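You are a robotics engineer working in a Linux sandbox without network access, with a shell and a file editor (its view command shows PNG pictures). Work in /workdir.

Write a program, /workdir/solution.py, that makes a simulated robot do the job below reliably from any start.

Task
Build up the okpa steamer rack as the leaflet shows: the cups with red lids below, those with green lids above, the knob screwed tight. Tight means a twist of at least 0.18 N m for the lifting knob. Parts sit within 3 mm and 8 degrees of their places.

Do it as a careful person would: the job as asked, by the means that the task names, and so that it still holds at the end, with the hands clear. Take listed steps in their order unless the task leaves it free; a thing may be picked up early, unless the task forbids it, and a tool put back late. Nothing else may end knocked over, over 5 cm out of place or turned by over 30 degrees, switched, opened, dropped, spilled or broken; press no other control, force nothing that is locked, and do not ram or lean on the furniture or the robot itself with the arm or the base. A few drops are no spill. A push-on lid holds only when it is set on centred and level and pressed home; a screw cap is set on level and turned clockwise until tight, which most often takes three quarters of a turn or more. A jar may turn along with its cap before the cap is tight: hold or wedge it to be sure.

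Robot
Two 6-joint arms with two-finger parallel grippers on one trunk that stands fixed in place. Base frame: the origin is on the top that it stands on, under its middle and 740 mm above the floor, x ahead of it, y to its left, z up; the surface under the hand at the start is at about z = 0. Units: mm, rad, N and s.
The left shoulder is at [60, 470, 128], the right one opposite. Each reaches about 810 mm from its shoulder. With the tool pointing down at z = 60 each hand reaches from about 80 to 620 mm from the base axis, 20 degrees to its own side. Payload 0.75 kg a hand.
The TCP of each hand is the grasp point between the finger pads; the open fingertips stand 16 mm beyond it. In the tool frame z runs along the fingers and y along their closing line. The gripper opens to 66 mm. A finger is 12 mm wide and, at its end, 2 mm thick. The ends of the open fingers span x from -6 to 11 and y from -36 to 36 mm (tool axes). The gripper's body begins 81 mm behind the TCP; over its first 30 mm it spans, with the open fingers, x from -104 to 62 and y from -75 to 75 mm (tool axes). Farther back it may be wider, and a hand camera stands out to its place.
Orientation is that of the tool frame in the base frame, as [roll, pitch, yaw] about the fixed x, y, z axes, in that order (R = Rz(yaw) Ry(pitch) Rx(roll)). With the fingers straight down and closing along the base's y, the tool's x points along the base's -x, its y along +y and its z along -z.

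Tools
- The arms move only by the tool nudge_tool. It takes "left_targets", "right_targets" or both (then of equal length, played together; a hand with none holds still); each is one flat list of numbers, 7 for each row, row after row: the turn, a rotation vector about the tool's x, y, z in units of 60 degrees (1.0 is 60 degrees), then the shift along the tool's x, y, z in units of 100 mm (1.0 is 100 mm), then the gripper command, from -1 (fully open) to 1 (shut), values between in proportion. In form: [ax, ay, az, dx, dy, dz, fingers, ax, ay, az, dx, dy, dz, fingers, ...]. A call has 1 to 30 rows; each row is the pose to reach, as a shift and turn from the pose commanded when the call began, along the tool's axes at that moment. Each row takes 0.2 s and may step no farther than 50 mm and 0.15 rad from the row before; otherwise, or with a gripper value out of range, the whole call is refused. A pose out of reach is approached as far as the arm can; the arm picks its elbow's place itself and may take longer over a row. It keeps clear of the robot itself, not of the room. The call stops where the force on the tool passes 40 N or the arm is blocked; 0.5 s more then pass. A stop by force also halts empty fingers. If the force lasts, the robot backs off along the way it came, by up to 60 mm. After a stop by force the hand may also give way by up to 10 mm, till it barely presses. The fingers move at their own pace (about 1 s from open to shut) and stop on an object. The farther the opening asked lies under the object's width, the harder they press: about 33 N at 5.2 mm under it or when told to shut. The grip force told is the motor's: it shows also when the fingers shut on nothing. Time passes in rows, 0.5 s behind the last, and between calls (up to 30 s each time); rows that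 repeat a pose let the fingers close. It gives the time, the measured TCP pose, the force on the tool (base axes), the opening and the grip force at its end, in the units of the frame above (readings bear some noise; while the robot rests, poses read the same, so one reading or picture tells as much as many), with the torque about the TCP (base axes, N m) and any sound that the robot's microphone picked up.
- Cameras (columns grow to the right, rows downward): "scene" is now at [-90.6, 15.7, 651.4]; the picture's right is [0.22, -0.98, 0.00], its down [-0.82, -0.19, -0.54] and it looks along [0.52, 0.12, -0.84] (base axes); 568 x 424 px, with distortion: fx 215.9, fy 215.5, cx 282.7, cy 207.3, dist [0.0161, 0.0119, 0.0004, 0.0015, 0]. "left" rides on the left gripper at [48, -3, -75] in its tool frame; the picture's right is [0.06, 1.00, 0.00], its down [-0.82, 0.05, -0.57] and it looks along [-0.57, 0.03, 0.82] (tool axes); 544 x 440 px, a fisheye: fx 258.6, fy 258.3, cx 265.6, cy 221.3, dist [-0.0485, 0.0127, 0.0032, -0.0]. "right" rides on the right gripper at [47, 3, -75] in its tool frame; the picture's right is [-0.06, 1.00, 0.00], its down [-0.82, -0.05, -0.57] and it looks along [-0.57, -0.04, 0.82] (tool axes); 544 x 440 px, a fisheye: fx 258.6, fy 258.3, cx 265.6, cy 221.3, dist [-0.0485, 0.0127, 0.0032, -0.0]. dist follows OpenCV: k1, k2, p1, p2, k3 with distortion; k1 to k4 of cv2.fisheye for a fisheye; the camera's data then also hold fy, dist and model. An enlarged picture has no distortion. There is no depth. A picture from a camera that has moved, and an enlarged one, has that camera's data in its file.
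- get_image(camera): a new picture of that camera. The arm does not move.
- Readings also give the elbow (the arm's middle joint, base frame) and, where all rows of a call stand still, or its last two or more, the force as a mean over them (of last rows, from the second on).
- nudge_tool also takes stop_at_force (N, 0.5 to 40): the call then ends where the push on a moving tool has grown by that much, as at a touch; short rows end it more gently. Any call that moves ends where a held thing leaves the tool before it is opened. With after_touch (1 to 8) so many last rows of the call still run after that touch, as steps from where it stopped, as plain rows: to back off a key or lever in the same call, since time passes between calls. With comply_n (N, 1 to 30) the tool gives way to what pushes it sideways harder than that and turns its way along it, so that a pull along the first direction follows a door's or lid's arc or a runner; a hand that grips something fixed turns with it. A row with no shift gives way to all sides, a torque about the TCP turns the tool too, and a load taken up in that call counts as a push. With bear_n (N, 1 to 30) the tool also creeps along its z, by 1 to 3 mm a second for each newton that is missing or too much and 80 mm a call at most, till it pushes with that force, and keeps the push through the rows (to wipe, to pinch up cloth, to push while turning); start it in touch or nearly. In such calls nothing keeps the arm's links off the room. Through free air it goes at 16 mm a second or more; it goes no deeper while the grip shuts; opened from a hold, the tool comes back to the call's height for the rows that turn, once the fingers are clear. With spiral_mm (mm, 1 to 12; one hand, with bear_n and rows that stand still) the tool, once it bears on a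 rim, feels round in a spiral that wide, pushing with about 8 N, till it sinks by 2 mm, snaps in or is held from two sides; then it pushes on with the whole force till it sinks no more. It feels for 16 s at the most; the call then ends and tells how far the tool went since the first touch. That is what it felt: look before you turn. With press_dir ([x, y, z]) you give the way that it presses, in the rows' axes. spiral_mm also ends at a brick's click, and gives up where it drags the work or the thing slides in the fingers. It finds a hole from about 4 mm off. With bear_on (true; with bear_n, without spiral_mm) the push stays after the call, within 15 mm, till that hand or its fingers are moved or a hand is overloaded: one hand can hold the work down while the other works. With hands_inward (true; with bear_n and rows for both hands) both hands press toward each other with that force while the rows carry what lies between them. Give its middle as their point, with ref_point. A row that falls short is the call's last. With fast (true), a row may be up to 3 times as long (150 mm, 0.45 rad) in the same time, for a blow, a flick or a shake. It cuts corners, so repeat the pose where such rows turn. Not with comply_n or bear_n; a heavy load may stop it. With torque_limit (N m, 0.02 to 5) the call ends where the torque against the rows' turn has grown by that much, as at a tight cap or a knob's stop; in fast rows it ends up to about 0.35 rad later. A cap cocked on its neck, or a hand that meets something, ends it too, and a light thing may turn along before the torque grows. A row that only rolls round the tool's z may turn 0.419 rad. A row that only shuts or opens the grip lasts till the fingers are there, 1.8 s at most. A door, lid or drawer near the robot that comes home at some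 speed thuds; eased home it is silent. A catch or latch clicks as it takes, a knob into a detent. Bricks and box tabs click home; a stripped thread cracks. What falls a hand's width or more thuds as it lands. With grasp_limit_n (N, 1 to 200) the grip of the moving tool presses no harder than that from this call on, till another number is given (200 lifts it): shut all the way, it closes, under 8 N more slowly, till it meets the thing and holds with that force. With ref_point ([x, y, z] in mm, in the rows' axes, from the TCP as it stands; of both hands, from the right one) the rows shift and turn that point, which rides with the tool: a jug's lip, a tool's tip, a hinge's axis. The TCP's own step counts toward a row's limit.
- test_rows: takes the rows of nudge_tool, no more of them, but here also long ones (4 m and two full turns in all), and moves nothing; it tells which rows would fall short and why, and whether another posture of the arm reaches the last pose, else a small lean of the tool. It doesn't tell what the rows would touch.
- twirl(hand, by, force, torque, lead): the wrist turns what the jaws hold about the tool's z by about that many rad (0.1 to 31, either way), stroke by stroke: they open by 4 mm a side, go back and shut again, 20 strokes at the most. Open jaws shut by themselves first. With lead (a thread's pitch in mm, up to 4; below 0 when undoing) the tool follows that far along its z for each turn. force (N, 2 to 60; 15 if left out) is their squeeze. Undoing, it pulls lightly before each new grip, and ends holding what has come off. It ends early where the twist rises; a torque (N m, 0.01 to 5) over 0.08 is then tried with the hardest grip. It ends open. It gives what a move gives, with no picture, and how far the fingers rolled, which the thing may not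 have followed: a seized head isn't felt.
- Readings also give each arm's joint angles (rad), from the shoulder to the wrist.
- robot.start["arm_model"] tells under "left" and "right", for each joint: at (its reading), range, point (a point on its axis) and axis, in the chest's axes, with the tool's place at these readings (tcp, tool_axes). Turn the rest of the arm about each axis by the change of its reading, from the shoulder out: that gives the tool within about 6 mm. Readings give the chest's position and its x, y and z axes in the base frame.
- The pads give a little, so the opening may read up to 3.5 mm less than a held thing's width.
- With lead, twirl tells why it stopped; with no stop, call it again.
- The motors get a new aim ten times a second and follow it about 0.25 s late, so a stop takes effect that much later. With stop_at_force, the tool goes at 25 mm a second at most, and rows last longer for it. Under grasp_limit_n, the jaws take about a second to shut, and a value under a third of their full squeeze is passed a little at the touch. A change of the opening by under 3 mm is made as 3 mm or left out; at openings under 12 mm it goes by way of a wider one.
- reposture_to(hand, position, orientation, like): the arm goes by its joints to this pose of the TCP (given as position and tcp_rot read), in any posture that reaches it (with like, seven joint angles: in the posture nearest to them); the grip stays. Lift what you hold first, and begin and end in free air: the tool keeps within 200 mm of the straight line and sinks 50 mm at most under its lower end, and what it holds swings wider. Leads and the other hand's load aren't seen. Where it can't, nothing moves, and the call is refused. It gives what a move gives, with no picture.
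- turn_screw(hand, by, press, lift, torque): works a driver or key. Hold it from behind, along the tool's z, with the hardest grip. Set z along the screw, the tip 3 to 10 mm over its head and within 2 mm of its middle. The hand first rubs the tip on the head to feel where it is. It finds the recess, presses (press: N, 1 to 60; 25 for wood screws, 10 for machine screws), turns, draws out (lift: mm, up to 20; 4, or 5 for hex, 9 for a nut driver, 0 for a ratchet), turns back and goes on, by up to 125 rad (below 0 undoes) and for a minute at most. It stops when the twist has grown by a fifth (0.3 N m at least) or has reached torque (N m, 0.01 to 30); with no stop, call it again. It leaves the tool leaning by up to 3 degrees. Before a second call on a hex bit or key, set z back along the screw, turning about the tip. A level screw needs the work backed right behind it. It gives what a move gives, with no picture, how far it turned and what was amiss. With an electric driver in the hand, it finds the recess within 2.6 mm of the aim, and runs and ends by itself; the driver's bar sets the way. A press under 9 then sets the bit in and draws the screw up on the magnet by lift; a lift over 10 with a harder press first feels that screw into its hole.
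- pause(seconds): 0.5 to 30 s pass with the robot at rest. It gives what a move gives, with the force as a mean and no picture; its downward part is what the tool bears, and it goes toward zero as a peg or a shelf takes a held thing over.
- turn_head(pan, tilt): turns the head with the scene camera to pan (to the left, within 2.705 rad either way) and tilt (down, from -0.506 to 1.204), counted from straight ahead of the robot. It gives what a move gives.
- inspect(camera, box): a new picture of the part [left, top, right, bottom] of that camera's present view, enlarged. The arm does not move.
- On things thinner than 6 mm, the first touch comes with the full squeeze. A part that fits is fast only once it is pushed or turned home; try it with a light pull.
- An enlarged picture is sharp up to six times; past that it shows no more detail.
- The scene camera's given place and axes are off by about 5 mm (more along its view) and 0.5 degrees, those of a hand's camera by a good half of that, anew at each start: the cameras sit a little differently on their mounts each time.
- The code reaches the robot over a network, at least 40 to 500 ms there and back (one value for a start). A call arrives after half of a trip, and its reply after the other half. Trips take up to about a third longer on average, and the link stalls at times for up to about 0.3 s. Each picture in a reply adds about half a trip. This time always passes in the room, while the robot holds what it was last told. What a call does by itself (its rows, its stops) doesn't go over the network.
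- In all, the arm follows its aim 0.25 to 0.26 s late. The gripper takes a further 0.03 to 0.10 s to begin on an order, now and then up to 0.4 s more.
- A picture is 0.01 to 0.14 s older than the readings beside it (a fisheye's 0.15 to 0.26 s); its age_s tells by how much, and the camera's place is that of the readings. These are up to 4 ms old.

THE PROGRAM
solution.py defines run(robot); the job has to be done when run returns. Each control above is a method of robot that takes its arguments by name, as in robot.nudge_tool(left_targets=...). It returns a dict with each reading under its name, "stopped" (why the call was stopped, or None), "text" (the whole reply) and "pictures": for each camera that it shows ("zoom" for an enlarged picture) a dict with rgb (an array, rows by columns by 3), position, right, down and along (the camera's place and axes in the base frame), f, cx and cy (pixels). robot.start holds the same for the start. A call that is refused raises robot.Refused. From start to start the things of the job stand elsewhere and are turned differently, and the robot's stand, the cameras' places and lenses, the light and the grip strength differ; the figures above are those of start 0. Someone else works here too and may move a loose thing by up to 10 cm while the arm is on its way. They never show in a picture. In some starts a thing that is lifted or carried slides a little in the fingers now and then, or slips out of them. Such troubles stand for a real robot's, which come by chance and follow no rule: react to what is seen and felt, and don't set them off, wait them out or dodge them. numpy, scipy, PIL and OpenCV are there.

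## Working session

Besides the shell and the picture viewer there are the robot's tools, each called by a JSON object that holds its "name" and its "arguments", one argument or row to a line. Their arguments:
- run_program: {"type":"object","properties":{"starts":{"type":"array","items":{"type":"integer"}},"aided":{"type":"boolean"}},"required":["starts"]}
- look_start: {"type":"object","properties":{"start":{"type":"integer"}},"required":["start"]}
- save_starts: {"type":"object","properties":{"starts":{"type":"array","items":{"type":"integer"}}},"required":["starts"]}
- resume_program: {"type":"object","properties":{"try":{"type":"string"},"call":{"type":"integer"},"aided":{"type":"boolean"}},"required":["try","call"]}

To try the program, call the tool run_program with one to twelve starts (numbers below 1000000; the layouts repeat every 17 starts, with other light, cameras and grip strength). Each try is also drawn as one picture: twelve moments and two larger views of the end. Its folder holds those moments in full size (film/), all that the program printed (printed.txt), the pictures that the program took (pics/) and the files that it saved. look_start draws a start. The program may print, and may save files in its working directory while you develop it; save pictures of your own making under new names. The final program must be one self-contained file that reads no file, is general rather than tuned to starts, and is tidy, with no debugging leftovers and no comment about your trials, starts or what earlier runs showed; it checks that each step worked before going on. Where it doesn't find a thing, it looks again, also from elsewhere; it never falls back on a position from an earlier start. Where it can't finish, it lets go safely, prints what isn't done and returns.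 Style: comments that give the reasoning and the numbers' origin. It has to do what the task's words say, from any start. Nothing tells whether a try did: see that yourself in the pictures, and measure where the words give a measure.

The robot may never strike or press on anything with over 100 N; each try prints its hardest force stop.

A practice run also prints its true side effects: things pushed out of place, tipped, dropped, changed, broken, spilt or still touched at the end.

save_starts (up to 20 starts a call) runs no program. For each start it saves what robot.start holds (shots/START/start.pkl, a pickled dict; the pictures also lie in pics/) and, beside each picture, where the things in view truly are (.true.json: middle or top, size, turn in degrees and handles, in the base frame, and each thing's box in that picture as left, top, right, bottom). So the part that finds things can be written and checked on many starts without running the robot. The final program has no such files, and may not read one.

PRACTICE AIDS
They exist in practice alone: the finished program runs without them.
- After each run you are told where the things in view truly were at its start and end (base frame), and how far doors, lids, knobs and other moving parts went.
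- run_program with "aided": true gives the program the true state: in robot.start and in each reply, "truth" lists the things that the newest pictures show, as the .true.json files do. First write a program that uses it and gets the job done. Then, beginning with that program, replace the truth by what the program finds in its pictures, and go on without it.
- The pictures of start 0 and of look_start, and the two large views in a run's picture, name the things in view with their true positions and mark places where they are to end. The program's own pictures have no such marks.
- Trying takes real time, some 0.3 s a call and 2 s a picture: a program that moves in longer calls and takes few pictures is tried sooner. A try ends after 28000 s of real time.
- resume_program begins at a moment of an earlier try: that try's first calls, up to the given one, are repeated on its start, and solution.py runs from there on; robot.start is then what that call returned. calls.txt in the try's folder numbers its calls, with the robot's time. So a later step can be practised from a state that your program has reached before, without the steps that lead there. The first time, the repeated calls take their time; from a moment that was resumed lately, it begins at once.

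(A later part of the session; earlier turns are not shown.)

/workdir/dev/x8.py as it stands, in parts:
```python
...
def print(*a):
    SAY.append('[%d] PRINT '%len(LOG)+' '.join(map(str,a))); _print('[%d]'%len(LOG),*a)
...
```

```bash
cd /workdir && cat src/f_plan.py src/d_arm.py
```

```text
# ---------------------------------------------------------------- planning

# How a part is held: its seats, the width read there, the opening to come and go with, and the squeeze.
# A seat is a height on the part's axis, how far the TCP stays behind that, and the tool's leans against the axis
# in degrees; the best come first. The tier needs a lean, so that the rod passes the gripper's body.
# A lying part needs a steep one, so that it can be stood up; an upturned one is first laid on its side.
# The leans in SPARE only serve to get a fallen part out of a tight spot.
# Thin cups give in a grip, so they get about half of the full squeeze.
Hold = namedtuple('Hold', 'seats width opening force')
STEEP = (55, 65, 75, 90)
LEANS = (0, 15, -15, 30, -30, 45, -45, *STEEP)
SPARE = (180, 155, -155, 110, -105, -90, -75, -60)
CUP_HOLD = Hold([(49, 0, LEANS), (52, 0, LEANS), (47, 6, STEEP), (32, 10, (135, -123)), (36, 8, SPARE)], 55.5, OPEN, 18)
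HOLDS = {'tier': Hold([(22, 0, (40, 45, 35, 50, 55))], 23.1, 46, 200),
         'red cup': CUP_HOLD,
         'green cup': CUP_HOLD,
         'sleeve': Hold([(30, 0, LEANS), (22, 10, LEANS)], 25.3, 46, 200),
         'knob': Hold([(22, 0, LEANS), (18, 8, (*LEANS, 50)), (10, 8, (140, -130)), (12, 8, SPARE)], 34, 58, 200)}
Move = namedtuple('Move', 'cost arm thing start grip goals')
SPINS = np.arange(24) * 15 * DEG
EASY = 11               # a move that costs less has a good 5 mm of room, and no joint near its end
REACH = 590.0           # from shoulder to wrist, where 600 is the arm stretched out


def stretch(arm, q):
    return 2 * FOREARM * np.cos((q[..., 2] + arm.errors[2] - ELBOW_SET) / 2)


def clearance(pieces, obstacles, floor):
    """For pieces at many poses, the least distance to the floor and the obstacles, up to 30 mm.

    Only fingers and parts are placed to the millimetre; all else counts as 5 mm thicker.
    """
    least = np.full(len(pieces[0].pose), 30.0)
    for piece in pieces:
        skin = piece.shape.skin
        slack = 0 if piece.kind or piece.shape in FINGER else 5
        middle = place(piece.pose, skin.mean(0, keepdims=True))[:, 0]
        bound = norm(skin - skin.mean(0), axis=1).max() + slack
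        least = np.minimum(least, (piece.pose[:, 2, :3] @ skin.T).min(1) + piece.pose[:, 2, 3] - floor - slack)
        for obstacle in obstacles:
            near = (obstacle.distance(middle) - bound < least) & (least > 0)
            if near.any():
                points = place(inv(obstacle.pose) @ piece.pose[near], skin)
                least[near] = np.minimum(least[near], obstacle.shape.distance(points).min(1) - slack)
    return least


def grips_for(kind):
    """The tool's poses in a part's frame, by hold and by spin about the part's axis; and what each hold costs."""
    grips, costs = [], []
    for rank, (height, back, leans) in enumerate(HOLDS[kind].seats):
        grips += [pose(height * Z) @ about(Y, -lean * DEG) @ DOWN @ pose(-back * Z) for lean in leans]
        costs += [2 * rank + .3 * i + 2 * (lean > 60) for i, lean in enumerate(leans)]
    if kind == 'knob':      # lying, it can also be taken by its ends, which lets the fingers lean across its axis
        grips += [pose(SHAPES[kind].height / 2 * Z, side * np.pi / 2 * X) @ pose(-6 * Z) for side in (1, -1)]
        costs += [6, 6]
    return about(Z, SPINS) @ np.array(grips)[:, None], np.array(costs)


def width_in(thing, grip):
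    """The opening to expect on a part in this grip; the pads give by about 1 mm."""
    return thing.shape.height - 1 if abs(grip[2, 1]) > .7 else HOLDS[thing.kind].width


def off_rod(room, at):
    return norm((at - room.rack[0].pose)[:2, 3])


def on_rod(room, at):
    return off_rod(room, at) < 20


def rise_for(room, at):
    """How far a part goes straight up from that pose, or down to it: clear of the stud if it is on the rod."""
    return room.rack[0].pose[2, 3] + STUD_TOP + 22 - at[2, 3] if on_rod(room, at) else LIFT


def hand_costs(room, arm, thing, at, grips, least=3, extra=()):
    """What each grip costs with the part at that pose, the straight way up from it included; and its readings."""
    tools = at @ grips
    lowest = 6 * (20 < off_rod(room, at) < 65)      # by a cup's hole, the fingertips may come down on the plate
    q = arm.joints(np.array([backed(tools, height) for height in np.linspace(lowest, rise_for(room, at), 5)]))
    spare = np.minimum(q - JOINT_RANGE[0], JOINT_RANGE[1] - q).min((0, -1))
    far = stretch(arm, q).max(0)
    bend = q[..., 4].min(0)     # a straight wrist whirls round at the smallest correction
    slant = abs(tools[..., 2, 1])       # the fingers must close about level, to pass down either side of the part
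    fine = (spare > .2) & (far < REACH) & (bend > .25) & (slant < .55) & (tools[..., 2, 2] < -.3)
    fingers, body = np.full((2, *fine.shape), -np.inf)
    if fine.any():
        floor = min(place(at, thing.shape.skin)[:, 2].min(), BOARD)
        pieces = arm.pieces(q[:, fine].reshape(-1, 6), HOLDS[thing.kind].opening)
        others = [other for other in (*room.things, *FIXTURES, *extra) if other is not thing]
        fingers[fine], body[fine] = (clearance(some, others, floor).reshape(5, -1).min(0)
                                     for some in (pieces[:4], pieces[4:]))
    cost = (30 * np.exp(-fingers / 2.3) + 12 * np.exp(-body / 6) + 4 * ramp(slant, .1, .55)
            + 3 * ramp(far, 535, REACH) + 2 * ramp(-bend, -.7, -.25) + ramp(-spare, -.6, -.2))
    return np.where(np.minimum(fingers, body) > least, cost, np.inf), np.nan_to_num(q[0])


def may_spin(room, thing, goal, angles):
    """By which angles a part may end up spun against its goal: any, but for a tier's square hole on the rod."""
    return (abs(wrap(angles, np.pi / 2)) < .01) | (thing.kind != 'tier' or not on_rod(room, goal))


def framings(thing, at):
    """Poses that are the same to a part as at. A round one is spun till its y is level, as the fingers must close."""
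    if thing.kind == 'tier':
        return [at]
    ends = [at, at @ pose(SLEEVE * Z, np.pi * X)] if thing.kind == 'sleeve' else [at]       # either end may be its top
    return [m @ about(Z, np.arctan2(-m[2, 1], -m[2, 0])) for m in ends if len(ends) == 1 or m[2, 2] > -.5]


def plan_moves(room, thing, start, goals, whim=0):
    """The ways to take a part from start to each of the goals, the best first. whim shuffles the choice of grips."""
    grips, hold_costs = grips_for(thing.kind)
    moves = []
    for arm, start in itertools.product(room.arms, framings(thing, start)):
        take, q_take = hand_costs(room, arm, thing, start, grips)
        take += hold_costs[:, None] + whim * np.random.default_rng(whim).random(take.shape)
        holds = np.flatnonzero(np.isfinite(take).any(1))
        allowed = functools.cache(lambda hold, spin: arm.may_reach(start @ grips[hold, spin]))
        for goal in goals if len(holds) else ():
            put, q_put = hand_costs(room, arm, thing, goal, grips[holds])
            swing = abs(q_put[:, :, None] - q_take[holds, None]).sum(-1)
            cost = put[:, :, None] + take[holds, None] + .3 * swing
            cost = np.where(may_spin(room, thing, goal, SPINS[:, None] - SPINS), cost, np.inf).min(1)
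            for i, spin in sorted(np.argwhere(np.isfinite(cost)), key=lambda index: cost[tuple(index)]):
                if allowed(holds[i], spin):
                    moves.append(Move(cost[i, spin], arm, thing, start, grips[holds[i], spin], [goal]))
                    break
    return sorted(moves, key=lambda move: move.cost)


def rests(room, thing, any_way=False):
    """Poses for setting a part down on the bare table: upright, or also upturned and lying in all directions."""
    lying = [(ways_to_lie(thing.kind)[-1][0], direction) for direction in SPINS[::3]]
    ways = [(0, 0), (np.pi, 0), *lying] if any_way else [(0, 0)]
    spots = room.free_spots()[:14] if thing.kind != 'tier' else []
    return [pose((*spot, 0)) @ resting(thing.shape, *way) for spot in spots for way in ways]


def costs_at(room, thing, at):
    """For each arm and hold, what it costs to take a part from that pose or to put it there: half of a move."""
    grips, hold_costs = grips_for(thing.kind)
    costs = [[hand_costs(room, arm, thing, m, grips)[0].min(1) + hold_costs / 2 for arm in room.arms]
             for m in framings(thing, at)]
    return np.min(costs, axis=0).ravel()


def plan_aside(room, thing, onward, limit, whim):
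    """A move of a part to the bare table, from where one or two more take it to one of the poses onward; or None.

    No move may cost more than limit. An upright part stays upright unless there is no other way.
    """
    here = costs_at(room, thing, thing.pose)
    there = np.min([costs_at(room, thing, at) for at in onward] or [np.inf], axis=0)
    if max(here.min(), there.min()) >= limit:
        return None
    for any_way in (False, True) if limit == np.inf or tilt(thing.pose) > .5 else (False,):
        stops = rests(room, thing, any_way)
        costs = np.array([*(costs_at(room, thing, at) for at in stops), here, there])
        steps = (costs[:, None] + costs).min(2)         # from each pose to each, by the best hold that suits both
        steps[steps >= limit] = np.inf
        total = steps[-2] + np.minimum(steps[-1], (steps + steps[-1]).min(1) + EASY)
        for i in sorted(np.flatnonzero(np.isfinite(total[:-2])), key=total.take):
            for move in plan_moves(room, thing, thing.pose, [stops[i]], whim):
                return move
    return None


def hemmed_in(room):
    """The parts beside the rack that would be much harder to take once the next tier and its cups are on."""
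    tier = room.places()[0]
    ghost = column(*tier[:2, 3], 0, tier[2, 3] + 25, SHAPES['tier'].radius)
    for thing in room.loose_parts():
        if thing.kind != 'tier' and ghost.distance(thing.middle)[0] < 110:
            grips, hold_costs = grips_for(thing.kind)
            now, later = (min((hand_costs(room, arm, thing, start, grips, extra=extra)[0] + hold_costs[:, None]).min()
                              for arm in room.arms for start in framings(thing, thing.pose)) for extra in ([], [ghost]))
            if later > now + 5:
                yield thing


def plan_next(room, whim):
    """The next move: a part straight to its place, or to where it is easier to take, or a part out of the way."""
    places, parts = room.places(), room.loose_parts(room.next_kind())
    direct = [move._replace(goals=places)
              for thing in parts for move in plan_moves(room, thing, thing.pose, places, whim)]
    neighbours = [other for other in room.loose_parts()
                  if any(other is not thing and other.distance(thing.skin).min() < 30 for thing in parts)]

    def aside(things, limit):
        return (plan_aside(room, thing, rests(room, thing)[:3], limit, whim) for thing in things)

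    def choices():
        if room.next_kind() == 'tier':
            yield from aside(hemmed_in(room), np.inf)
        for limit in (EASY + whim, np.inf):
            yield min((move for move in direct if move.cost < limit), key=lambda move: move.cost, default=None)
            yield from (plan_aside(room, thing, places, limit, whim) for thing in parts)
            yield from aside(neighbours, limit)
        yield from aside(parts, np.inf)

    for move in choices():
        if move:
            return move
    raise Trouble(f'no grip takes the {room.next_kind()} anywhere')


def plan_put(room, arm, goals):
    """The best end pose for the part that the arm holds, as it sits in the fingers now; or None."""
    options = []
    for goal in goals:
        cost, q = hand_costs(room, arm, arm.load, goal, about(Z, SPINS) @ arm.grip, least=.1)
        cost = np.where(may_spin(room, arm.load, goal, SPINS), cost + .3 * abs(q - arm.q).sum(1), np.inf)
        options.append((cost.min(), goal @ about(Z, SPINS[cost.argmin()])))
    cost, goal = min(options, key=lambda option: option[0], default=(np.inf, None))
    return goal if np.isfinite(cost) else None


def way_to(room, arm, q):
    """The room to spare on the best way from here to q, and its readings. Where need be, it bulges up and in."""
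    obstacles = [thing for thing in room.things if thing is not arm.load] + FIXTURES
    ways = []
    for lift, tuck in [(0, 0)] + list(itertools.product((4, 8, 13, 20, 30), (0, .8, 1.6))):
        bulge = lift * DEG * np.array([0, -1, tuck, 0, 0, 0])
        path = np.vstack([arm.q, arm.arc(q, bulge, stride=12)])
        pieces = arm.pieces(path, max(arm.width, arm.opening))
        if arm.load:
            pieces.append(Thing(arm.load.shape, arm.tool(path) @ inv(arm.grip), arm.load.kind))
        # The floor is at the cups' height: one may have been moved under the way unseen.
        free = clearance(pieces, obstacles, BOARD + 51)
        # The way needs 20 mm, except near an end that has less itself.
        steps = np.arange(len(path))
        spare = (free - np.minimum(np.minimum(free[0] + 2 * steps, max(free[-1], 3) + 2 * steps[::-1]) - 3, 20)).min()
        ways.append((spare, bulge))
        if spare >= 0:
            break
    spare, bulge = max(ways, key=lambda way: way[0])
    return spare, arm.arc(q, bulge)


# -------------------------------------------------------------------- arms

# The chain of robot.start['arm_model']: each joint's place in the link before it, and its axis.
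LINKS = [((0, 0, 0), Z), ((0, 0, 0), Y), ((59.5, 0, 300), Y), ((0, 0, 200), Z), ((0, 0, 100), Y), ((0, 0, 199.7), Z)]
JOINT_RANGE = np.array([[-3.054, -1.815, .035, -3.054, -1.833, -3.054], [3.054, 1.222, 3.107, 3.054, 2.199, 3.054]])
UPPER_ARM, FOREARM, HAND = np.hypot(59.5, 300), 300.0, 199.7
ELBOW_SET = np.arctan2(59.5, 300)
OPEN = 66.0
LIFT = 85.0                 # lifted by this, a part clears the cups that stand on the boards
DOWN = about(Y, np.pi)      # the tool with its fingers straight down

# How far each joint's command has to lead it, as fitted to the readings: against the arm's weight
# and the friction that this adds (both per mm of the hand's lever), and against plain friction.
SAG = np.array([0, .28, .13, .6, .6, 0]) * DEG / 100
DRAG = np.array([0, .17, .07, 0, 0, 0]) * DEG / 100
FRICTION = np.array([.15, .24, .25, .15, .17, .2]) * DEG

# The robot's pieces, as (link, block), measured in pictures. The last link's frame is the tool's.
BODY = [(1, Block((110, -25, 25, -35, 35), (310, -25, 25, -35, 35), spacing=50)),
        (2, Block((-40, -35, 35, -50, 50), (300, -25, 25, -35, 35), spacing=40)),
        (5, Block((-230, -30, 30, -40, 40), (-96, -28, 28, -30, 30), spacing=20)),     # wrist
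        (5, Block((-96, -33, 30, -76, 76), (-72, -24, 18, -76, 76))),                  # the fingers' rail
        (5, Block((-93, 20, 63, -10, 10), (-72, 42, 63, -10, 10))),                    # hand camera
        (5, Block((-130, -110, -25, -21, 21), (-88, -110, -62, -21, 21)))]             # block on the other side
FINGER = [Block((16, -6, 6, 0, 2), (-38, -26, 26, 0, 19), spacing=6),
          Block((-38, -28, 28, 0, 24), (-72, -20, 20, 0, 26))]
SHOULDER = [Block((-20, -18, 18, -52, 52), (50, -15, 15, -50, 50)),     # it can hit nothing, but it hides things
            Block((50, -15, 15, -25, 25), (110, -15, 15, -25, 25))]

# What may be off about an arm, and by about how much (see the task's notes on readings and cameras):
# the joints' zeros, the place and lean of its foot, the place and turn of its camera on the hand.
DOUBT = np.r_[[3 * DEG] * 6, 8, 8, 4, .5 * DEG, .5 * DEG, 1e-6, [2.5] * 3, [.3 * DEG] * 3]


def chain(foot, q):
    """The frames of the six links for joint angles q (..., 6)."""
    frames = [foot]
    for i, (at, axis) in enumerate(LINKS):
        frames.append(frames[-1] @ pose(at, np.multiply.outer(q[..., i], axis)))
    return frames[1:]


def solve(foot, tool):
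    """Joint angles for tool poses, elbow up and wrist bent forward; NaN where they are out of reach."""
    tool = inv(foot) @ tool
    x, y, z = np.moveaxis(tool[..., :3, 3] - HAND * tool[..., :3, 2], -1, 0)
    bend = (x * x + y * y + z * z - UPPER_ARM ** 2 - FOREARM ** 2) / (2 * UPPER_ARM * FOREARM)
    bend = np.arccos(np.where(abs(bend) < 1, bend, np.nan))
    waist = np.arctan2(y, x)
    lean = np.arctan2(np.hypot(x, y), z) - np.arctan2(FOREARM * np.sin(bend), UPPER_ARM + FOREARM * np.cos(bend))
    r = about(Y, -np.nan_to_num(lean + bend)) @ about(Z, -waist) @ tool
    return np.stack([waist, lean - ELBOW_SET, bend + ELBOW_SET, np.arctan2(r[..., 1, 2], r[..., 0, 2]),
                     np.arccos(np.clip(r[..., 2, 2], -1, 1)), np.arctan2(r[..., 2, 1], -r[..., 2, 0])], -1)


def camera_pose(picture):
    m = pose(picture['position'])
    m[:3, :3] = Rotation.from_matrix(np.array([picture['right'], picture['down'], picture['along']]).T).as_matrix()
    return m


class Arm:
    """One arm, worked in joint angles, with its friction and its calibration allowed for."""

    def __init__(self, robot, name):
        self.robot, self.name = robot, name
        self.side = 1 if name == 'left' else -1
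        self.mirror = np.array([-self.side, 1, 1, -self.side, 1, -self.side])
        self.foot = pose((60, 470 * self.side, 128))
        self.load, self.grip = None, None       # the part in the fingers, and the tool's pose in its frame
        self.note(robot.start)
        self.mount = inv(self.nominal(self.q)) @ camera_pose(robot.start['pictures'][name])
        self.mount[:3, 3] = 47.5, -3 * self.side, -75
        self.errors, self.sightings = np.zeros(len(DOUBT)), []
        self.command = None         # the commanded joint angles, while they are known
        self.opening = OPEN
        self.hover = None           # the pose from which the tool last went down among things

    def note(self, reply):
        self.reply = reply
        self.q = np.delete(reply[self.name + '_joint angles'], 2) * self.mirror     # the third reading is a dummy
        self.width = reply[self.name + '_grip_width']
        if self.load:
            self.load.pose = self.tool() @ inv(self.grip)

    def nominal(self, q):
        return chain(self.foot, q)[-1]

    def frames(self, q, errors=None):
        """Where the links truly are at the readings q."""
        errors = self.errors if errors is None else errors
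        return chain(self.foot @ pose(errors[6:9], errors[9:12]), q + errors[:6])

    def tool(self, q=None):
        return self.frames(self.q if q is None else q)[-1]

    def joints(self, tool):
        """The readings at which the tool truly has these poses."""
        return solve(self.foot @ pose(self.errors[6:9], self.errors[9:12]), tool) - self.errors[:6]

    def eye(self, q, errors=None):
        errors = self.errors if errors is None else errors
        return self.frames(q, errors)[-1] @ pose(errors[12:15], errors[15:18]) @ self.mount

    def pieces(self, q, width):
        frames = self.frames(q)
        sides = [frames[-1] @ about(Z, turn) @ pose(width / 2 * Y) for turn in (0, np.pi)]
        fingers = [Thing(block, side) for side in sides for block in FINGER]
        return fingers + [Thing(block, frames[i]) for i, block in BODY]

    def blockers(self):
        return self.pieces(self.q, self.width) + [Thing(block, self.frames(self.q)[1]) for block in SHOULDER]

    def learn(self, seen, covariance):
        """Adds a camera pose, found from known things at the present readings, and solves the calibration anew."""
        unmodelled = np.diag([.8] * 3 + [.12 * DEG] * 3) ** 2
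        self.sightings.append((self.q, seen, inv(np.linalg.cholesky(covariance + unmodelled))))

        def misfit(scaled):
            return np.concatenate([scaled] + [weigh @ gap(self.eye(q, scaled * DOUBT), camera)
                                              for q, camera, weigh in self.sightings])

        self.errors = least_squares(misfit, self.errors / DOUBT, loss='soft_l1', f_scale=2.5).x * DOUBT

    def leads(self, q):
        """By how much the commands must lead the joints at q, to move them down (first row) or up in angle."""
        frames = chain(self.foot, q)
        hand = place(frames[-1], -120 * Z)[0]
        lever = np.array([np.cross(m[:3, :3] @ axis, hand - m[:3, 3])[2] for m, (_, axis) in zip(frames, LINKS)])
        if self.load and self.load.kind == 'tier':      # it adds a quarter to the weight
            lever *= 1.25
        return SAG * lever + np.outer((-1, 1), FRICTION + DRAG * abs(lever))

    def resume(self):
        """Rows count from the commanded pose, which can't be read; this sets it to a known one close by."""
        self.command = self.q + self.leads(self.q).mean(0)
        tool = self.nominal(self.command)
        self.note(self.robot.reposture_to(
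            hand=self.name, position=tool[:3, 3].tolist(),
            orientation=Rotation.from_matrix(tool[:3, :3]).as_euler('xyz').tolist(),
            like=np.insert(self.command * self.mirror, 2, 0).tolist()))

    def targets(self, poses):
        """The rows through these poses, of which the first is the commanded one."""
        steps = [gap(np.eye(4), inv(poses[0]) @ m) for m in poses[1:]]
        rows = [[*step[3:] / (60 * DEG), *step[:3] / 100, 1 - 2 * self.opening / OPEN] for step in steps]
        return {self.name + '_targets': np.ravel(rows).tolist()}

    def play(self, poses, **options):
        self.note(self.robot.nudge_tool(**self.targets(poses), **options))

    def may_reach(self, tool):
        """Whether the robot, which keeps clear of its foot by its own measure, lets the tool come down to this pose."""
        inward = (self.foot - tool)[:3, 3] * (1, 1, 0)
        if norm(inward) > 250:
            return True
        if self.command is None:
            self.resume()
        tool = pose(5 * unit(inward)) @ tool        # to spare, for the corrections on the way
        down = self.joints(np.array([backed(tool, height) for height in (LIFT, LIFT / 2, -3)]))
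        path = np.vstack([np.linspace(self.command, down[0], 12), down[1:]])
        return 'fall short' not in self.robot.test_rows(**self.targets(self.nominal(path)))['text']

    def send(self, commands, **options):
        """Plays commanded joint angles as rows, with rows put in between where the steps are too long."""
        poses = [self.nominal(self.command)]
        for before, after in zip([self.command, *commands], commands):
            step = gap(poses[-1], self.nominal(after))
            count = int(max(norm(step[:3]) / 46, norm(step[3:]) / .14)) + 1
            poses += list(self.nominal(np.linspace(before, after, count + 1)[1:]))
        for first in range(0, len(poses) - 1, 22):      # 22 rows stay under half a turn
            self.play(poses[first:first + 23], **options)
            if self.reply['stopped'] or 'out of reach' in self.reply['text']:
                self.command = None
                raise Trouble(f"the {self.name} arm stopped short: {self.reply['stopped'] or 'out of reach'}")
        self.command = commands[-1]

    def follow(self, path, rest=2, **options):
        """Takes the readings through path and rests for so many rows. A command leads its joint the way it is to go."""
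        if self.command is None:
            self.resume()
        commands, last = [self.command], self.q
        for q in path:
            going = abs(q - last) > .06 * DEG       # a reading's steps are 0.088 degrees
            down, up = self.leads(q)
            commands.append(np.where(going, q + np.where(q > last, up, down), commands[-1]))
            last = np.where(going, q, last)
        self.send(commands[1:] + commands[-1:] * rest, **options)

    def dipped(self, q, depth):
        """The readings q with the shoulder alone turned, so that the tool sinks by depth."""
        return q + np.eye(6)[1] * depth / norm((self.tool(q) - self.foot)[:2, 3])

    def dip(self, depth):
        """Lowers the tool by the shoulder alone; returns how far it sank.

        A joint sticks and slips by some 0.3 degrees, so a straight way strays by 2 mm.
        But the stud is about level with the shoulder, whose errors there only change the depth.
        """
        height = self.tool()[2, 3]
        self.follow(np.linspace(self.q, self.dipped(self.q, depth), 4)[1:])
        return height - self.tool()[2, 3]

    def trim(self, goal, within):
        """Sets the tool so that a dip would take it to within so many mm of goal. Tells whether it was so already.

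        The wrist does the most, at the cost of a slight tilt: its short lever makes its slips small.
        """
        ease = np.array([.1, 0, .08, 1, 1, 1]) * DEG
        weigh = 1 / np.array([.3, .3, 3, .7 * DEG, .7 * DEG, DEG])
        owed = np.zeros(6)
        for tries in range(5):
            q = self.dipped(self.q, (self.tool() - goal)[2, 3])
            miss = gap(self.tool(q), goal)
            if norm(miss[:2]) < within and norm(miss[3:]) < (1 + within) * DEG:
                return tries == 0
            slopes = weigh[:, None] * np.array([gap(self.tool(q), self.tool(q + step)) for step in np.diag(ease)]).T
            step = ease * np.linalg.solve(slopes.T @ slopes + np.eye(6), slopes.T @ (weigh * miss))
            aim = self.q + step + np.where(step * owed > 0, owed, 0)        # a joint that stuck is asked for more
            self.follow([aim])
            owed = aim - self.q
        return False

    def line(self, goal, stride=25):
        """The readings along a straight way from the present pose to goal."""
        start = self.tool()
        step = gap(start, goal)
        count = int(max(norm(step[:3]), norm(step[3:]) * 300) / stride) + 1
        path = self.joints(np.array([moved(start, step * (i + 1) / count) for i in range(count)]))
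        if not ((path > JOINT_RANGE[0]) & (path < JOINT_RANGE[1])).all():
            raise Trouble(f'the {self.name} arm does not reach')
        return path

    def arc(self, q, bulge=0, stride=40):
        """The readings along a way straight in the joints, with bulge added at its middle; it eases in and out."""
        share = np.linspace(0, 1, 41)[:, None]
        curve = self.q + (1 - np.cos(np.pi * share)) / 2 * (q - self.q) + np.sin(np.pi * share) * bulge
        stops = self.nominal(curve)
        steps = np.array([gap(a, b) for a, b in zip(stops, stops[1:])])
        along = np.cumsum([0, *np.maximum(norm(steps[:, :3], axis=1), 300 * norm(steps[:, 3:], axis=1))])
        count = int(along[-1] / stride) + 1
        rows = np.cumsum([.5] + [1] * (count - 1) + [.5]) / count * along[-1]
        return np.stack([np.interp(rows, along, joint) for joint in curve.T], 1)

    def posture(self, inward, radius, height, lean, roll):
        """The readings for a place by the foot: its bearing from ahead, and the fingers' outward lean, in degrees."""
        plane = pose(self.foot[:3, 3] * (1, 1, 0)) @ about(Z, -self.side * inward * DEG)
        turn = about(Y, -lean * DEG) @ DOWN @ about(Z, self.side * roll * DEG)
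        return self.joints(plane @ pose((radius, 0, height)) @ turn)

    def rise(self):
        """Goes straight up again, to where the hand is clear of things."""
        off = np.zeros(3) if self.hover is None else (self.tool() - self.hover)[:3, 3]
        if off[2] < -5:
            self.follow(self.line(backed(pose(off) @ self.hover, -off[2]), 15))

    def roll(self, angle, stride=.4, **options):
        """Turns the last joint alone, by stride in each row. Tells whether a torque_limit stopped it."""
        if self.command is None:
            self.resume()
        self.play(about(Z, np.linspace(0, angle, int(abs(angle) / stride) + 2)), **options)
        stopped = self.reply['stopped']
        self.command = None if stopped else self.command + np.eye(6)[5] * angle
        if stopped and 'torque' not in stopped:
            raise Trouble(f'the {self.name} wrist stopped short: {stopped}')
        return bool(stopped)

    def jaws(self, opening, force=200):
        self.opening = opening
        self.follow([self.q], rest=0, grasp_limit_n=force)
```

```bash
cd /workdir && python3 - <<'E'
rows=[l.split() for l in open('runs/029_start110/calls.txt')]
out=[];prev=None
for r in rows[300:640]:
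    n={'nudge_tool':'n','inspect':'Z','get_image':'H','pause':'PAUSE','reposture_to':'rep','test_rows':'t'}.get(r[3],r[3])
    out.append(f"{r[0]}{n}" + (f"@{r[1]}" if n in('PAUSE','H','rep') else ''))
print(' '.join(out))
E
cat src/c_vision.py | sed -n 1,280p
```

```text
301Z 302n 303H@404.9 304Z 305n 306n 307H@409.4 308Z 309n 310n 311H@415.4 312Z 313n 314Z 315n 316H@426.3 317Z 318n 319H@429.9 320Z 321n 322n 323n 324n 325H@438.3 326Z 327Z 328n 329H@442.3 330Z 331n 332n 333H@447.8 334Z 335n 336H@450.5 337Z 338n 339n 340n 341n 342n 343n 344n 345n 346n 347H@470.0 348Z 349n 350Z 351n 352H@480.1 353Z 354n 355H@483.0 356Z 357n 358n 359n 360H@489.4 361Z 362Z 363n 364H@495.5 365Z 366n 367n 368H@500.5 369Z 370n 371H@503.2 372Z 373n 374n 375n 376n 377n 378PAUSE@515.2 379rep@516.2 380n 381n 382PAUSE@525.0 383Z 384Z 385Z 386Z 387Z 388Z 389Z 390Z 391Z 392Z 393PAUSE@534.6 394PAUSE@536.3 395Z 396Z 397Z 398Z 399Z 400Z 401Z 402Z 403Z 404Z 405PAUSE@547.1 406PAUSE@548.8 407Z 408Z 409Z 410Z 411Z 412Z 413Z 414Z 415Z 416Z 417PAUSE@558.5 418PAUSE@560.2 419Z 420Z 421Z 422Z 423Z 424Z 425Z 426Z 427Z 428Z 429n 430H@570.9 431Z 432n 433H@577.0 434Z 435n 436n 437H@585.9 438Z 439n 440H@590.9 441Z 442n 443H@597.9 444Z 445n 446H@605.2 447Z 448n 449H@610.4 450Z 451n 452H@617.5 453Z 454n 455H@622.8 456n 457Z 458Z 459Z 460Z 461Z 462Z 463Z 464Z 465Z 466Z 467n 468H@638.4 469Z 470n 471H@644.5 472Z 473n 474n 475H@653.4 476Z 477n 478H@658.4 479Z 480n 481H@665.3 482Z 483n 484H@672.8 485Z 486n 487H@678.1 488Z 489n 490H@684.7 491n 492Z 493Z 494Z 495Z 496Z 497Z 498Z 499Z 500Z 501PAUSE@699.7 502PAUSE@701.4 503Z 504Z 505Z 506Z 507Z 508Z 509Z 510Z 511Z 512Z 513n 514H@712.1 515Z 516n 517H@718.4 518Z 519n 520n 521H@727.6 522Z 523n 524H@732.8 525Z 526n 527H@739.8 528Z 529n 530H@747.2 531Z 532n 533H@752.6 534Z 535n 536H@759.6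 537Z 538n 539H@765.1 540n 541Z 542Z 543Z 544Z 545Z 546Z 547Z 548Z 549Z 550Z 551n 552H@780.3 553Z 554n 555H@786.2 556Z 557n 558n 559H@795.2 560Z 561n 562H@800.2 563Z 564n 565H@807.2 566Z 567n 568H@814.5 569Z 570n 571H@819.6 572Z 573n 574H@826.3 575n 576Z 577Z 578Z 579Z 580Z 581Z 582Z 583Z 584Z 585PAUSE@840.6 586PAUSE@842.3 587Z 588Z 589Z 590Z 591Z 592Z 593Z 594Z 595Z 596Z 597n 598H@852.5 599Z 600n 601H@858.5 602Z 603n 604n 605H@867.2 606Z 607n 608H@872.1 609Z 610n 611H@878.9 612Z 613n 614H@886.0 615Z 616n 617H@891.1 618Z 619n 620H@898.1 621Z 622n 623H@903.5 624n 625Z 626Z 627Z 628Z 629Z 630Z 631Z 632Z 633Z 634Z 635n 636H@919.0 637Z 638n 639H@925.1 640Z
# ------------------------------------------------------------------ vision

# A thing's visible edge points in space and in the picture, and what share of all its edges they are.
Outline = namedtuple('Outline', 'points uv normals colours rough shown')


class View:
    """A picture with its camera's pose, and the pieces of the robot that were in the way."""

    def __init__(self, picture, at, blockers=()):
        self.rgb, self.pose, self.blockers = picture['rgb'], at, list(blockers)
        self.focal = np.array([picture['f'], picture.get('fy', picture['f'])])
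        self.centre = np.array([picture['cx'], picture['cy']])
        self.model, self.dist = picture.get('model'), picture.get('dist')
        smooth = cv2.GaussianBlur(self.rgb.astype(np.float32), (0, 0), .7)
        self.tone = 20 * np.sqrt(smooth + 10)       # evens out the grain between dark and bright
        # Shares of the brightness don't depend on the light. Red minus green reads
        # 0.47 on a red lid, -0.31 on a green one and under 0.1 on all else.
        r, g, b = np.moveaxis(smooth, -1, 0)
        total = r + g + b + 30
        warm = (r - g) / total
        self.colours = {RED: ramp(warm, .15, .35), GREEN: ramp(-warm, .08, .24), DARK: -1.5 * np.log(total)}
        self.fields = {}

    def pixels(self, points):
        p = place(inv(self.pose), points)
        if self.model == 'fisheye':
            off = np.hypot(p[..., 0], p[..., 1]) + 1e-9
            angle = np.arctan2(off, p[..., 2])
            u = p[..., :2] * (angle * np.polyval([*self.dist[::-1], 1], angle ** 2) / off)[..., None]
        else:
            u = p[..., :2] / np.maximum(p[..., 2:], 1)
            if self.model:
                k1, k2, p1, p2, k3 = self.dist
                x, y, rr = u[..., 0], u[..., 1], (u ** 2).sum(-1)
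                u = u * np.polyval([k3, k2, k1, 1], rr)[..., None] + np.stack(
                    [2 * p1 * x * y + p2 * (rr + 2 * x * x), 2 * p2 * x * y + p1 * (rr + 2 * y * y)], -1)
        return u * self.focal + self.centre

    def covers(self, uv):
        inside = ((uv > 3) & (uv < np.array(self.rgb.shape[1::-1]) - 4)).all(-1)
        if self.model == 'fisheye':     # its picture is round
            inside &= norm(uv - self.centre, axis=-1) < .48 * self.rgb.shape[1]
        return inside

    def outline(self, thing, others=None):
        """The thing's visible edges. Without others, only its own body counts as hiding them."""
        eye = self.pose[:3, 3]
        own = inv(thing.pose)
        points, tangents, inward, colours, rough = thing.shape.edges(place(own, eye)[0])
        keep = np.flatnonzero(~thing.shape.hides(points, place(own, eye)[0]))
        uv = self.pixels(place(thing.pose, points))
        # Points that crowd within 3 pixels tell no more than one does.
        keep = keep[np.unique(uv[keep] // 3 @ (1, 1e4), return_index=True)[1]]
        whole = max(len(keep), 1)
        if others is not None:
            keep = keep[self.covers(uv[keep])]
            for other in (*others, *self.blockers):
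                if other is not thing and len(keep):
                    back = inv(other.pose)
                    keep = keep[~other.shape.hides(place(back @ thing.pose, points[keep]), place(back, eye)[0])]
        points, uv = points[keep], uv[keep]
        along, inward = (self.pixels(place(thing.pose, points + .1 * d[keep])) - uv for d in (tangents, inward))
        normals = unit(along)[:, ::-1] * (1, -1)
        normals[(inward * normals).sum(1) > 0] *= -1
        return Outline(place(thing.pose, points), uv, normals, colours[keep], rough[keep], len(keep) / whole)

    def crossings(self, uv, normals, colours, span):
        """Offsets and weights of the four best edges within span pixels along each normal."""
        steps = np.arange(-span - 3, span + 3.1, .5)
        along = normals[:, None, ::-1] * (1, -1)

        def profile(image, aside):
            grid = (uv[:, None] + steps[:, None] * normals[:, None] + aside * along).astype(np.float32)
            return cv2.remap(image, grid, None, cv2.INTER_CUBIC, borderMode=cv2.BORDER_REPLICATE)

        tone = np.mean([profile(self.tone, aside) for aside in (-1.5, 0, 1.5)], axis=0)
        slope = norm(tone[:, 2:] - tone[:, :-2], axis=2)
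        left, mid, right = slope[:, 4:-6], slope[:, 5:-5], slope[:, 6:-4]
        # The grain makes slopes of about 2; stronger edges count more, up to a point.
        weights = ((mid >= left) & (mid > right)) * np.sqrt(ramp(mid, 2.5, 20))
        offsets = steps[6:-6] + .25 * (left - right) / np.minimum(left - 2 * mid + right, -1e-6)
        for colour in set(colours) & set(self.colours):
            share = profile(self.colours[colour], 0)[colours == colour]
            weights[colours == colour] *= ramp(share[:, :-12] - share[:, 12:], .1, .5)
        best = np.argsort(-weights, axis=1)[:, :4]
        return np.take_along_axis(offsets, best, 1), np.take_along_axis(weights, best, 1)

    def match(self, things, others):
        """How much edge there is right under the things' outlines."""
        total = 0.0
        for outline in (self.outline(thing, others) for thing in things):
            if outline.shown:
                offsets, weights = self.crossings(*outline[1:4], 3)
                total += (weights * np.exp(-.5 * (offsets / .7) ** 2)).max(1).sum()
        return total

    def field(self, colour):
        """The edges' directions as vectors of length up to 1; with doubled angles where their sign is unknown."""
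        if colour not in self.fields:
            image = self.colours.get(colour, self.tone)
            gx, gy = (cv2.Sobel(image, cv2.CV_32F, *order) / 8 for order in ((1, 0), (0, 1)))
            if colour in self.colours:
                field = -np.dstack([gx, gy]) / np.sqrt(gx * gx + gy * gy + .06 ** 2)[..., None]
            else:
                xx, xy, yy = (cv2.GaussianBlur((a * b).sum(2), (0, 0), .8) for a, b in ((gx, gx), (gx, gy), (gy, gy)))
                field = np.dstack([xx - yy, 2 * xy]) / (xx + yy + 3 ** 2)[..., None]
            self.fields[colour] = cv2.GaussianBlur(field, (0, 0), .6)
        return self.fields[colour]

    def slide(self, uv, normals, colours, span):
        """Slides an outline over the picture by up to span pixels: the best score (up to 1) and its shift."""
        if len(uv) == 0:
            return 0.0, np.zeros(2)
        uv = np.rint(uv).astype(int)
        corner, size = uv.min(0), np.ptp(uv, axis=0) + 1
        doubled = np.c_[normals[:, 0] ** 2 - normals[:, 1] ** 2, 2 * normals.prod(1)]
        colours = np.maximum(colours, WHITE)        # the edges without a sign share one field
        scores = 0
        for colour in set(colours):
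            these = colours == colour
            stencil = np.zeros((size[1], size[0], 2), np.float32)
            np.add.at(stencil, tuple((uv - corner)[these].T[::-1]), (doubled if colour == WHITE else normals)[these])
            patch = cv2.warpAffine(self.field(colour), np.c_[np.eye(2), span - corner], (size + 2 * span).tolist(),
                                   flags=cv2.INTER_NEAREST)
            scores = scores + cv2.matchTemplate(patch, stencil, cv2.TM_CCORR)
        v, u = np.unravel_index(scores.argmax(), scores.shape)
        return scores[v, u] / len(uv), np.array([u, v]) - span


class Freedom:
    """Lets some things and views move together in a fit, by about spread: shift and turn in the axes of pivot."""

    def __init__(self, members, pivot, spread):
        self.members, self.pivot, self.spread = members, pivot, np.array(spread, float)


def alone(thing, shift, turn, rise=None, spin=None):
    """The freedom of a single thing in world axes; rise and spin are for z where they differ."""
    rise, spin = shift if rise is None else rise, turn if spin is None else spin
    return Freedom([thing], pose(thing.middle), [shift, shift, rise, turn, turn, spin])


def fit(views, things, freedoms, others=(), span=8):
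    """Moves what is free until the things' outlines lie on the edges in the views.

    Each outline point is drawn to the edges near it, at first to all within span
    pixels and at last only to those within one. Returns the covariance of the
    freedoms and leaves each thing's support and shown share with it.
    """
    spread = np.concatenate([f.spread for f in freedoms])
    used = np.zeros(len(spread))            # in units of spread, so the prior is the identity
    knowledge = np.eye(len(spread))
    for reach in [span] + [s for s in (12, 8, 5, 3) if s < span] + [3]:
        slopes, offsets, weights, slack, owners = [], [], [], [], []
        for thing in things:
            thing.support = thing.shown = 0.0
            for view in views:
                points, uv, normals, colours, rough, shown = view.outline(thing, (*things, *others))
                if len(points) == 0:
                    continue
                thing.shown = max(thing.shown, shown)
                pull = np.stack([((view.pixels(points + .01 * axis) - uv) * normals).sum(1) / .01
                                 for axis in (X, Y, Z)], 1)
                slopes.append(np.hstack([
                    ((thing in f.members) - (view in f.members)) * part @ f.pivot[:3, :3]
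                    for f in freedoms for part in (pull, np.cross(points - f.pivot[:3, 3], pull))]) * spread)
                offset, weight = view.crossings(uv, normals, colours, reach)
                offsets.append(offset)
                weights.append(weight)
                slack.append((rough * norm(pull, axis=1))[:, None])
                owners += [thing] * len(points)
        if not owners:
            break
        slopes, offsets, weights, slack = map(np.vstack, (slopes, offsets, weights, slack))
        step = np.zeros(len(spread))
        for blur in np.geomspace(reach / 2, max(reach / 6, .7), 10):
            blur = np.hypot(blur, slack)
            near = weights * np.exp(-.5 * ((offsets - (slopes @ step)[:, None]) / blur) ** 2)
            near /= (near.sum(1, keepdims=True) + .15) * (2 * blur) ** 2     # 0.15: the edge may be missing
            knowledge = slopes.T @ (slopes * near.sum(1)[:, None]) + np.eye(len(spread))
            step = np.linalg.solve(knowledge, slopes.T @ (near * offsets).sum(1) - used)
        used += step
        for f, change in zip(freedoms, (step * spread).reshape(-1, 6)):
            change = f.pivot @ pose(change[:3], change[3:]) @ inv(f.pivot)
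            for member in f.members:
                member.pose = change @ member.pose
        matched = ((abs(offsets - (slopes @ step)[:, None]) < 1 + 1.5 * slack) * ramp(weights, 0, .5)).max(1)
        for thing in set(owners):
            thing.support = matched[[owner is thing for owner in owners]].mean()
    return inv(knowledge) * np.outer(spread, spread)


def refit(views, thing, freedoms, others, guesses=()):
    """Seeks a poorly fitting thing at the guessed poses, and farther round. Tells whether it was moved.

    freedoms(spread) gives the ways in which it may move. With more room an outline
    may settle on other edges, so the farther place has to fit clearly better.
    """
    first = best = dict(vars(thing))
    score = thing.support
    wide, = freedoms(4)
    steps = np.diag(wide.spread * (1.5, 1.5, 1.5, 2, 2, 2))[wide.spread > (3, 3, 3, 5 * DEG, 5 * DEG, 5 * DEG)]
    around = [wide.pivot @ pose(step[:3], step[3:]) @ inv(wide.pivot) @ thing.pose for step in (*steps, *-steps)]
    for handicap, start, spread in [(.06, thing.pose, 4)] + [(.12, start, 2) for start in (*guesses, *around)]:
        if score < 1 - handicap:
            thing.pose = start
            fit(views, [thing], freedoms(spread), others, 16)
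            if thing.support - handicap > score and thing.shown > .7 * first['shown']:
                best, score = dict(vars(thing)), thing.support - handicap
    vars(thing).update(best)
    return best is not first


def locate(view, things):
    """Finds a hand camera's pose from known things, though it be 10 degrees off. Returns its covariance, or None."""
    start, tries = view.pose, []
    for roll in np.array([-4, 0, 4]) * DEG:
        view.pose = start @ about(Z, roll)
        outlines = [view.outline(thing, things)[1:4] for thing in things]
        uv, normals, colours = map(np.concatenate, zip(*outlines))
        middle = norm(uv - view.centre, axis=1) < 220       # here a turn of the camera only shifts the picture
        score, shift = view.slide(uv[middle], normals[middle], colours[middle], 45)
        tries.append((score, view.pose @ pose(turn=np.r_[shift[1], -shift[0], 0] / view.focal[0])))
    view.pose = max(tries, key=lambda pair: pair[0])[1]
    for span in (20, 5):
        covariance = fit([view], things, [Freedom([view], pose(view.pose[:3, 3]), [12] * 3 + [3 * DEG] * 3)], span=span)
    shown = sum(thing.shown for thing in things)
    return covariance if shown > 1.5 and sum(thing.support * thing.shown for thing in things) > .7 * shown else None


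TABLE = np.array([[-60, -640], [640, 760]])     # the part of the table that is searched: all that the arms reach
GRAIN = 1.25                                    # mm of table per pixel of a plan view


def plan_view(views):
    """Joins views taken from one point into one that looks straight down; level circles stay circles in it."""
    eye = views[0].pose[:3, 3]
    rows, columns = ((TABLE[1] - TABLE[0]) / GRAIN).astype(int)
    v, u = np.mgrid[:rows, :columns]
    ground = np.dstack([TABLE[1, 0] - GRAIN * v, TABLE[1, 1] - GRAIN * u, 0 * u])
    total, weight = np.zeros((rows, columns, 3)), np.full((rows, columns, 1), 1e-9)
    for view in views:
        uv = view.pixels(ground)
        margin = np.minimum(uv, np.array(view.rgb.shape[1::-1]) - uv).min(2)
        share = (view.covers(uv) * ramp(margin, 0, 30))[..., None]       # feathered, so seams make no edges
        total += share * cv2.remap(view.rgb, uv.astype(np.float32), None, cv2.INTER_CUBIC)
        weight += share
    at = pose(eye)
    at[:3, :3] = np.array([-Y, -X, -Z]).T
    cy, cx = (TABLE[1] - eye[:2]) / GRAIN
    return View({'rgb': total / weight, 'f': eye[2] / GRAIN, 'cx': cx, 'cy': cy}, at, views[0].blockers)


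def resting(shape, lean, direction):
    """A part's pose on the table, its middle over the origin and its axis leaning toward direction."""
    m = about(Z, direction) @ about(Y, lean) @ pose(-shape.height / 2 * Z)
    return lifted(m, -place(m, shape.skin)[:, 2].min())


def ways_to_lie(kind):
    """Pairs of lean and direction. A tapered cup lies at 75 degrees; a tier repeats every quarter turn."""
    if kind == 'stand':
        return [(0, 0)]
    if kind == 'tier':
        return [(0, a) for a in np.arange(0, 90, 7.5) * DEG]
    if 'cup' in kind:
        return [(0, 0), (np.pi, 0)] + [(75 * DEG, a) for a in np.arange(0, 360, 15) * DEG]
    return [(0, 0)] + [(np.pi / 2, a) for a in np.arange(0, 180, 15) * DEG]


def align(view, thing, span, others=None):
    """Shifts a thing over the table, by up to span mm, to where its outline fits best. Returns the score."""
    _, uv, normals, colours, _, shown = view.outline(thing, others)
    per_mm = (view.pixels(thing.middle + np.array([X, Y])) - view.pixels(thing.middle[None])).T
    score, shift = view.slide(uv, normals, colours, int(min(span * norm(per_mm, 2), 150)))
    thing.pose = pose((*np.linalg.lstsq(per_mm, shift, rcond=.05)[0], 0)) @ thing.pose
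    return score * ramp(shown, 0, .6)
```

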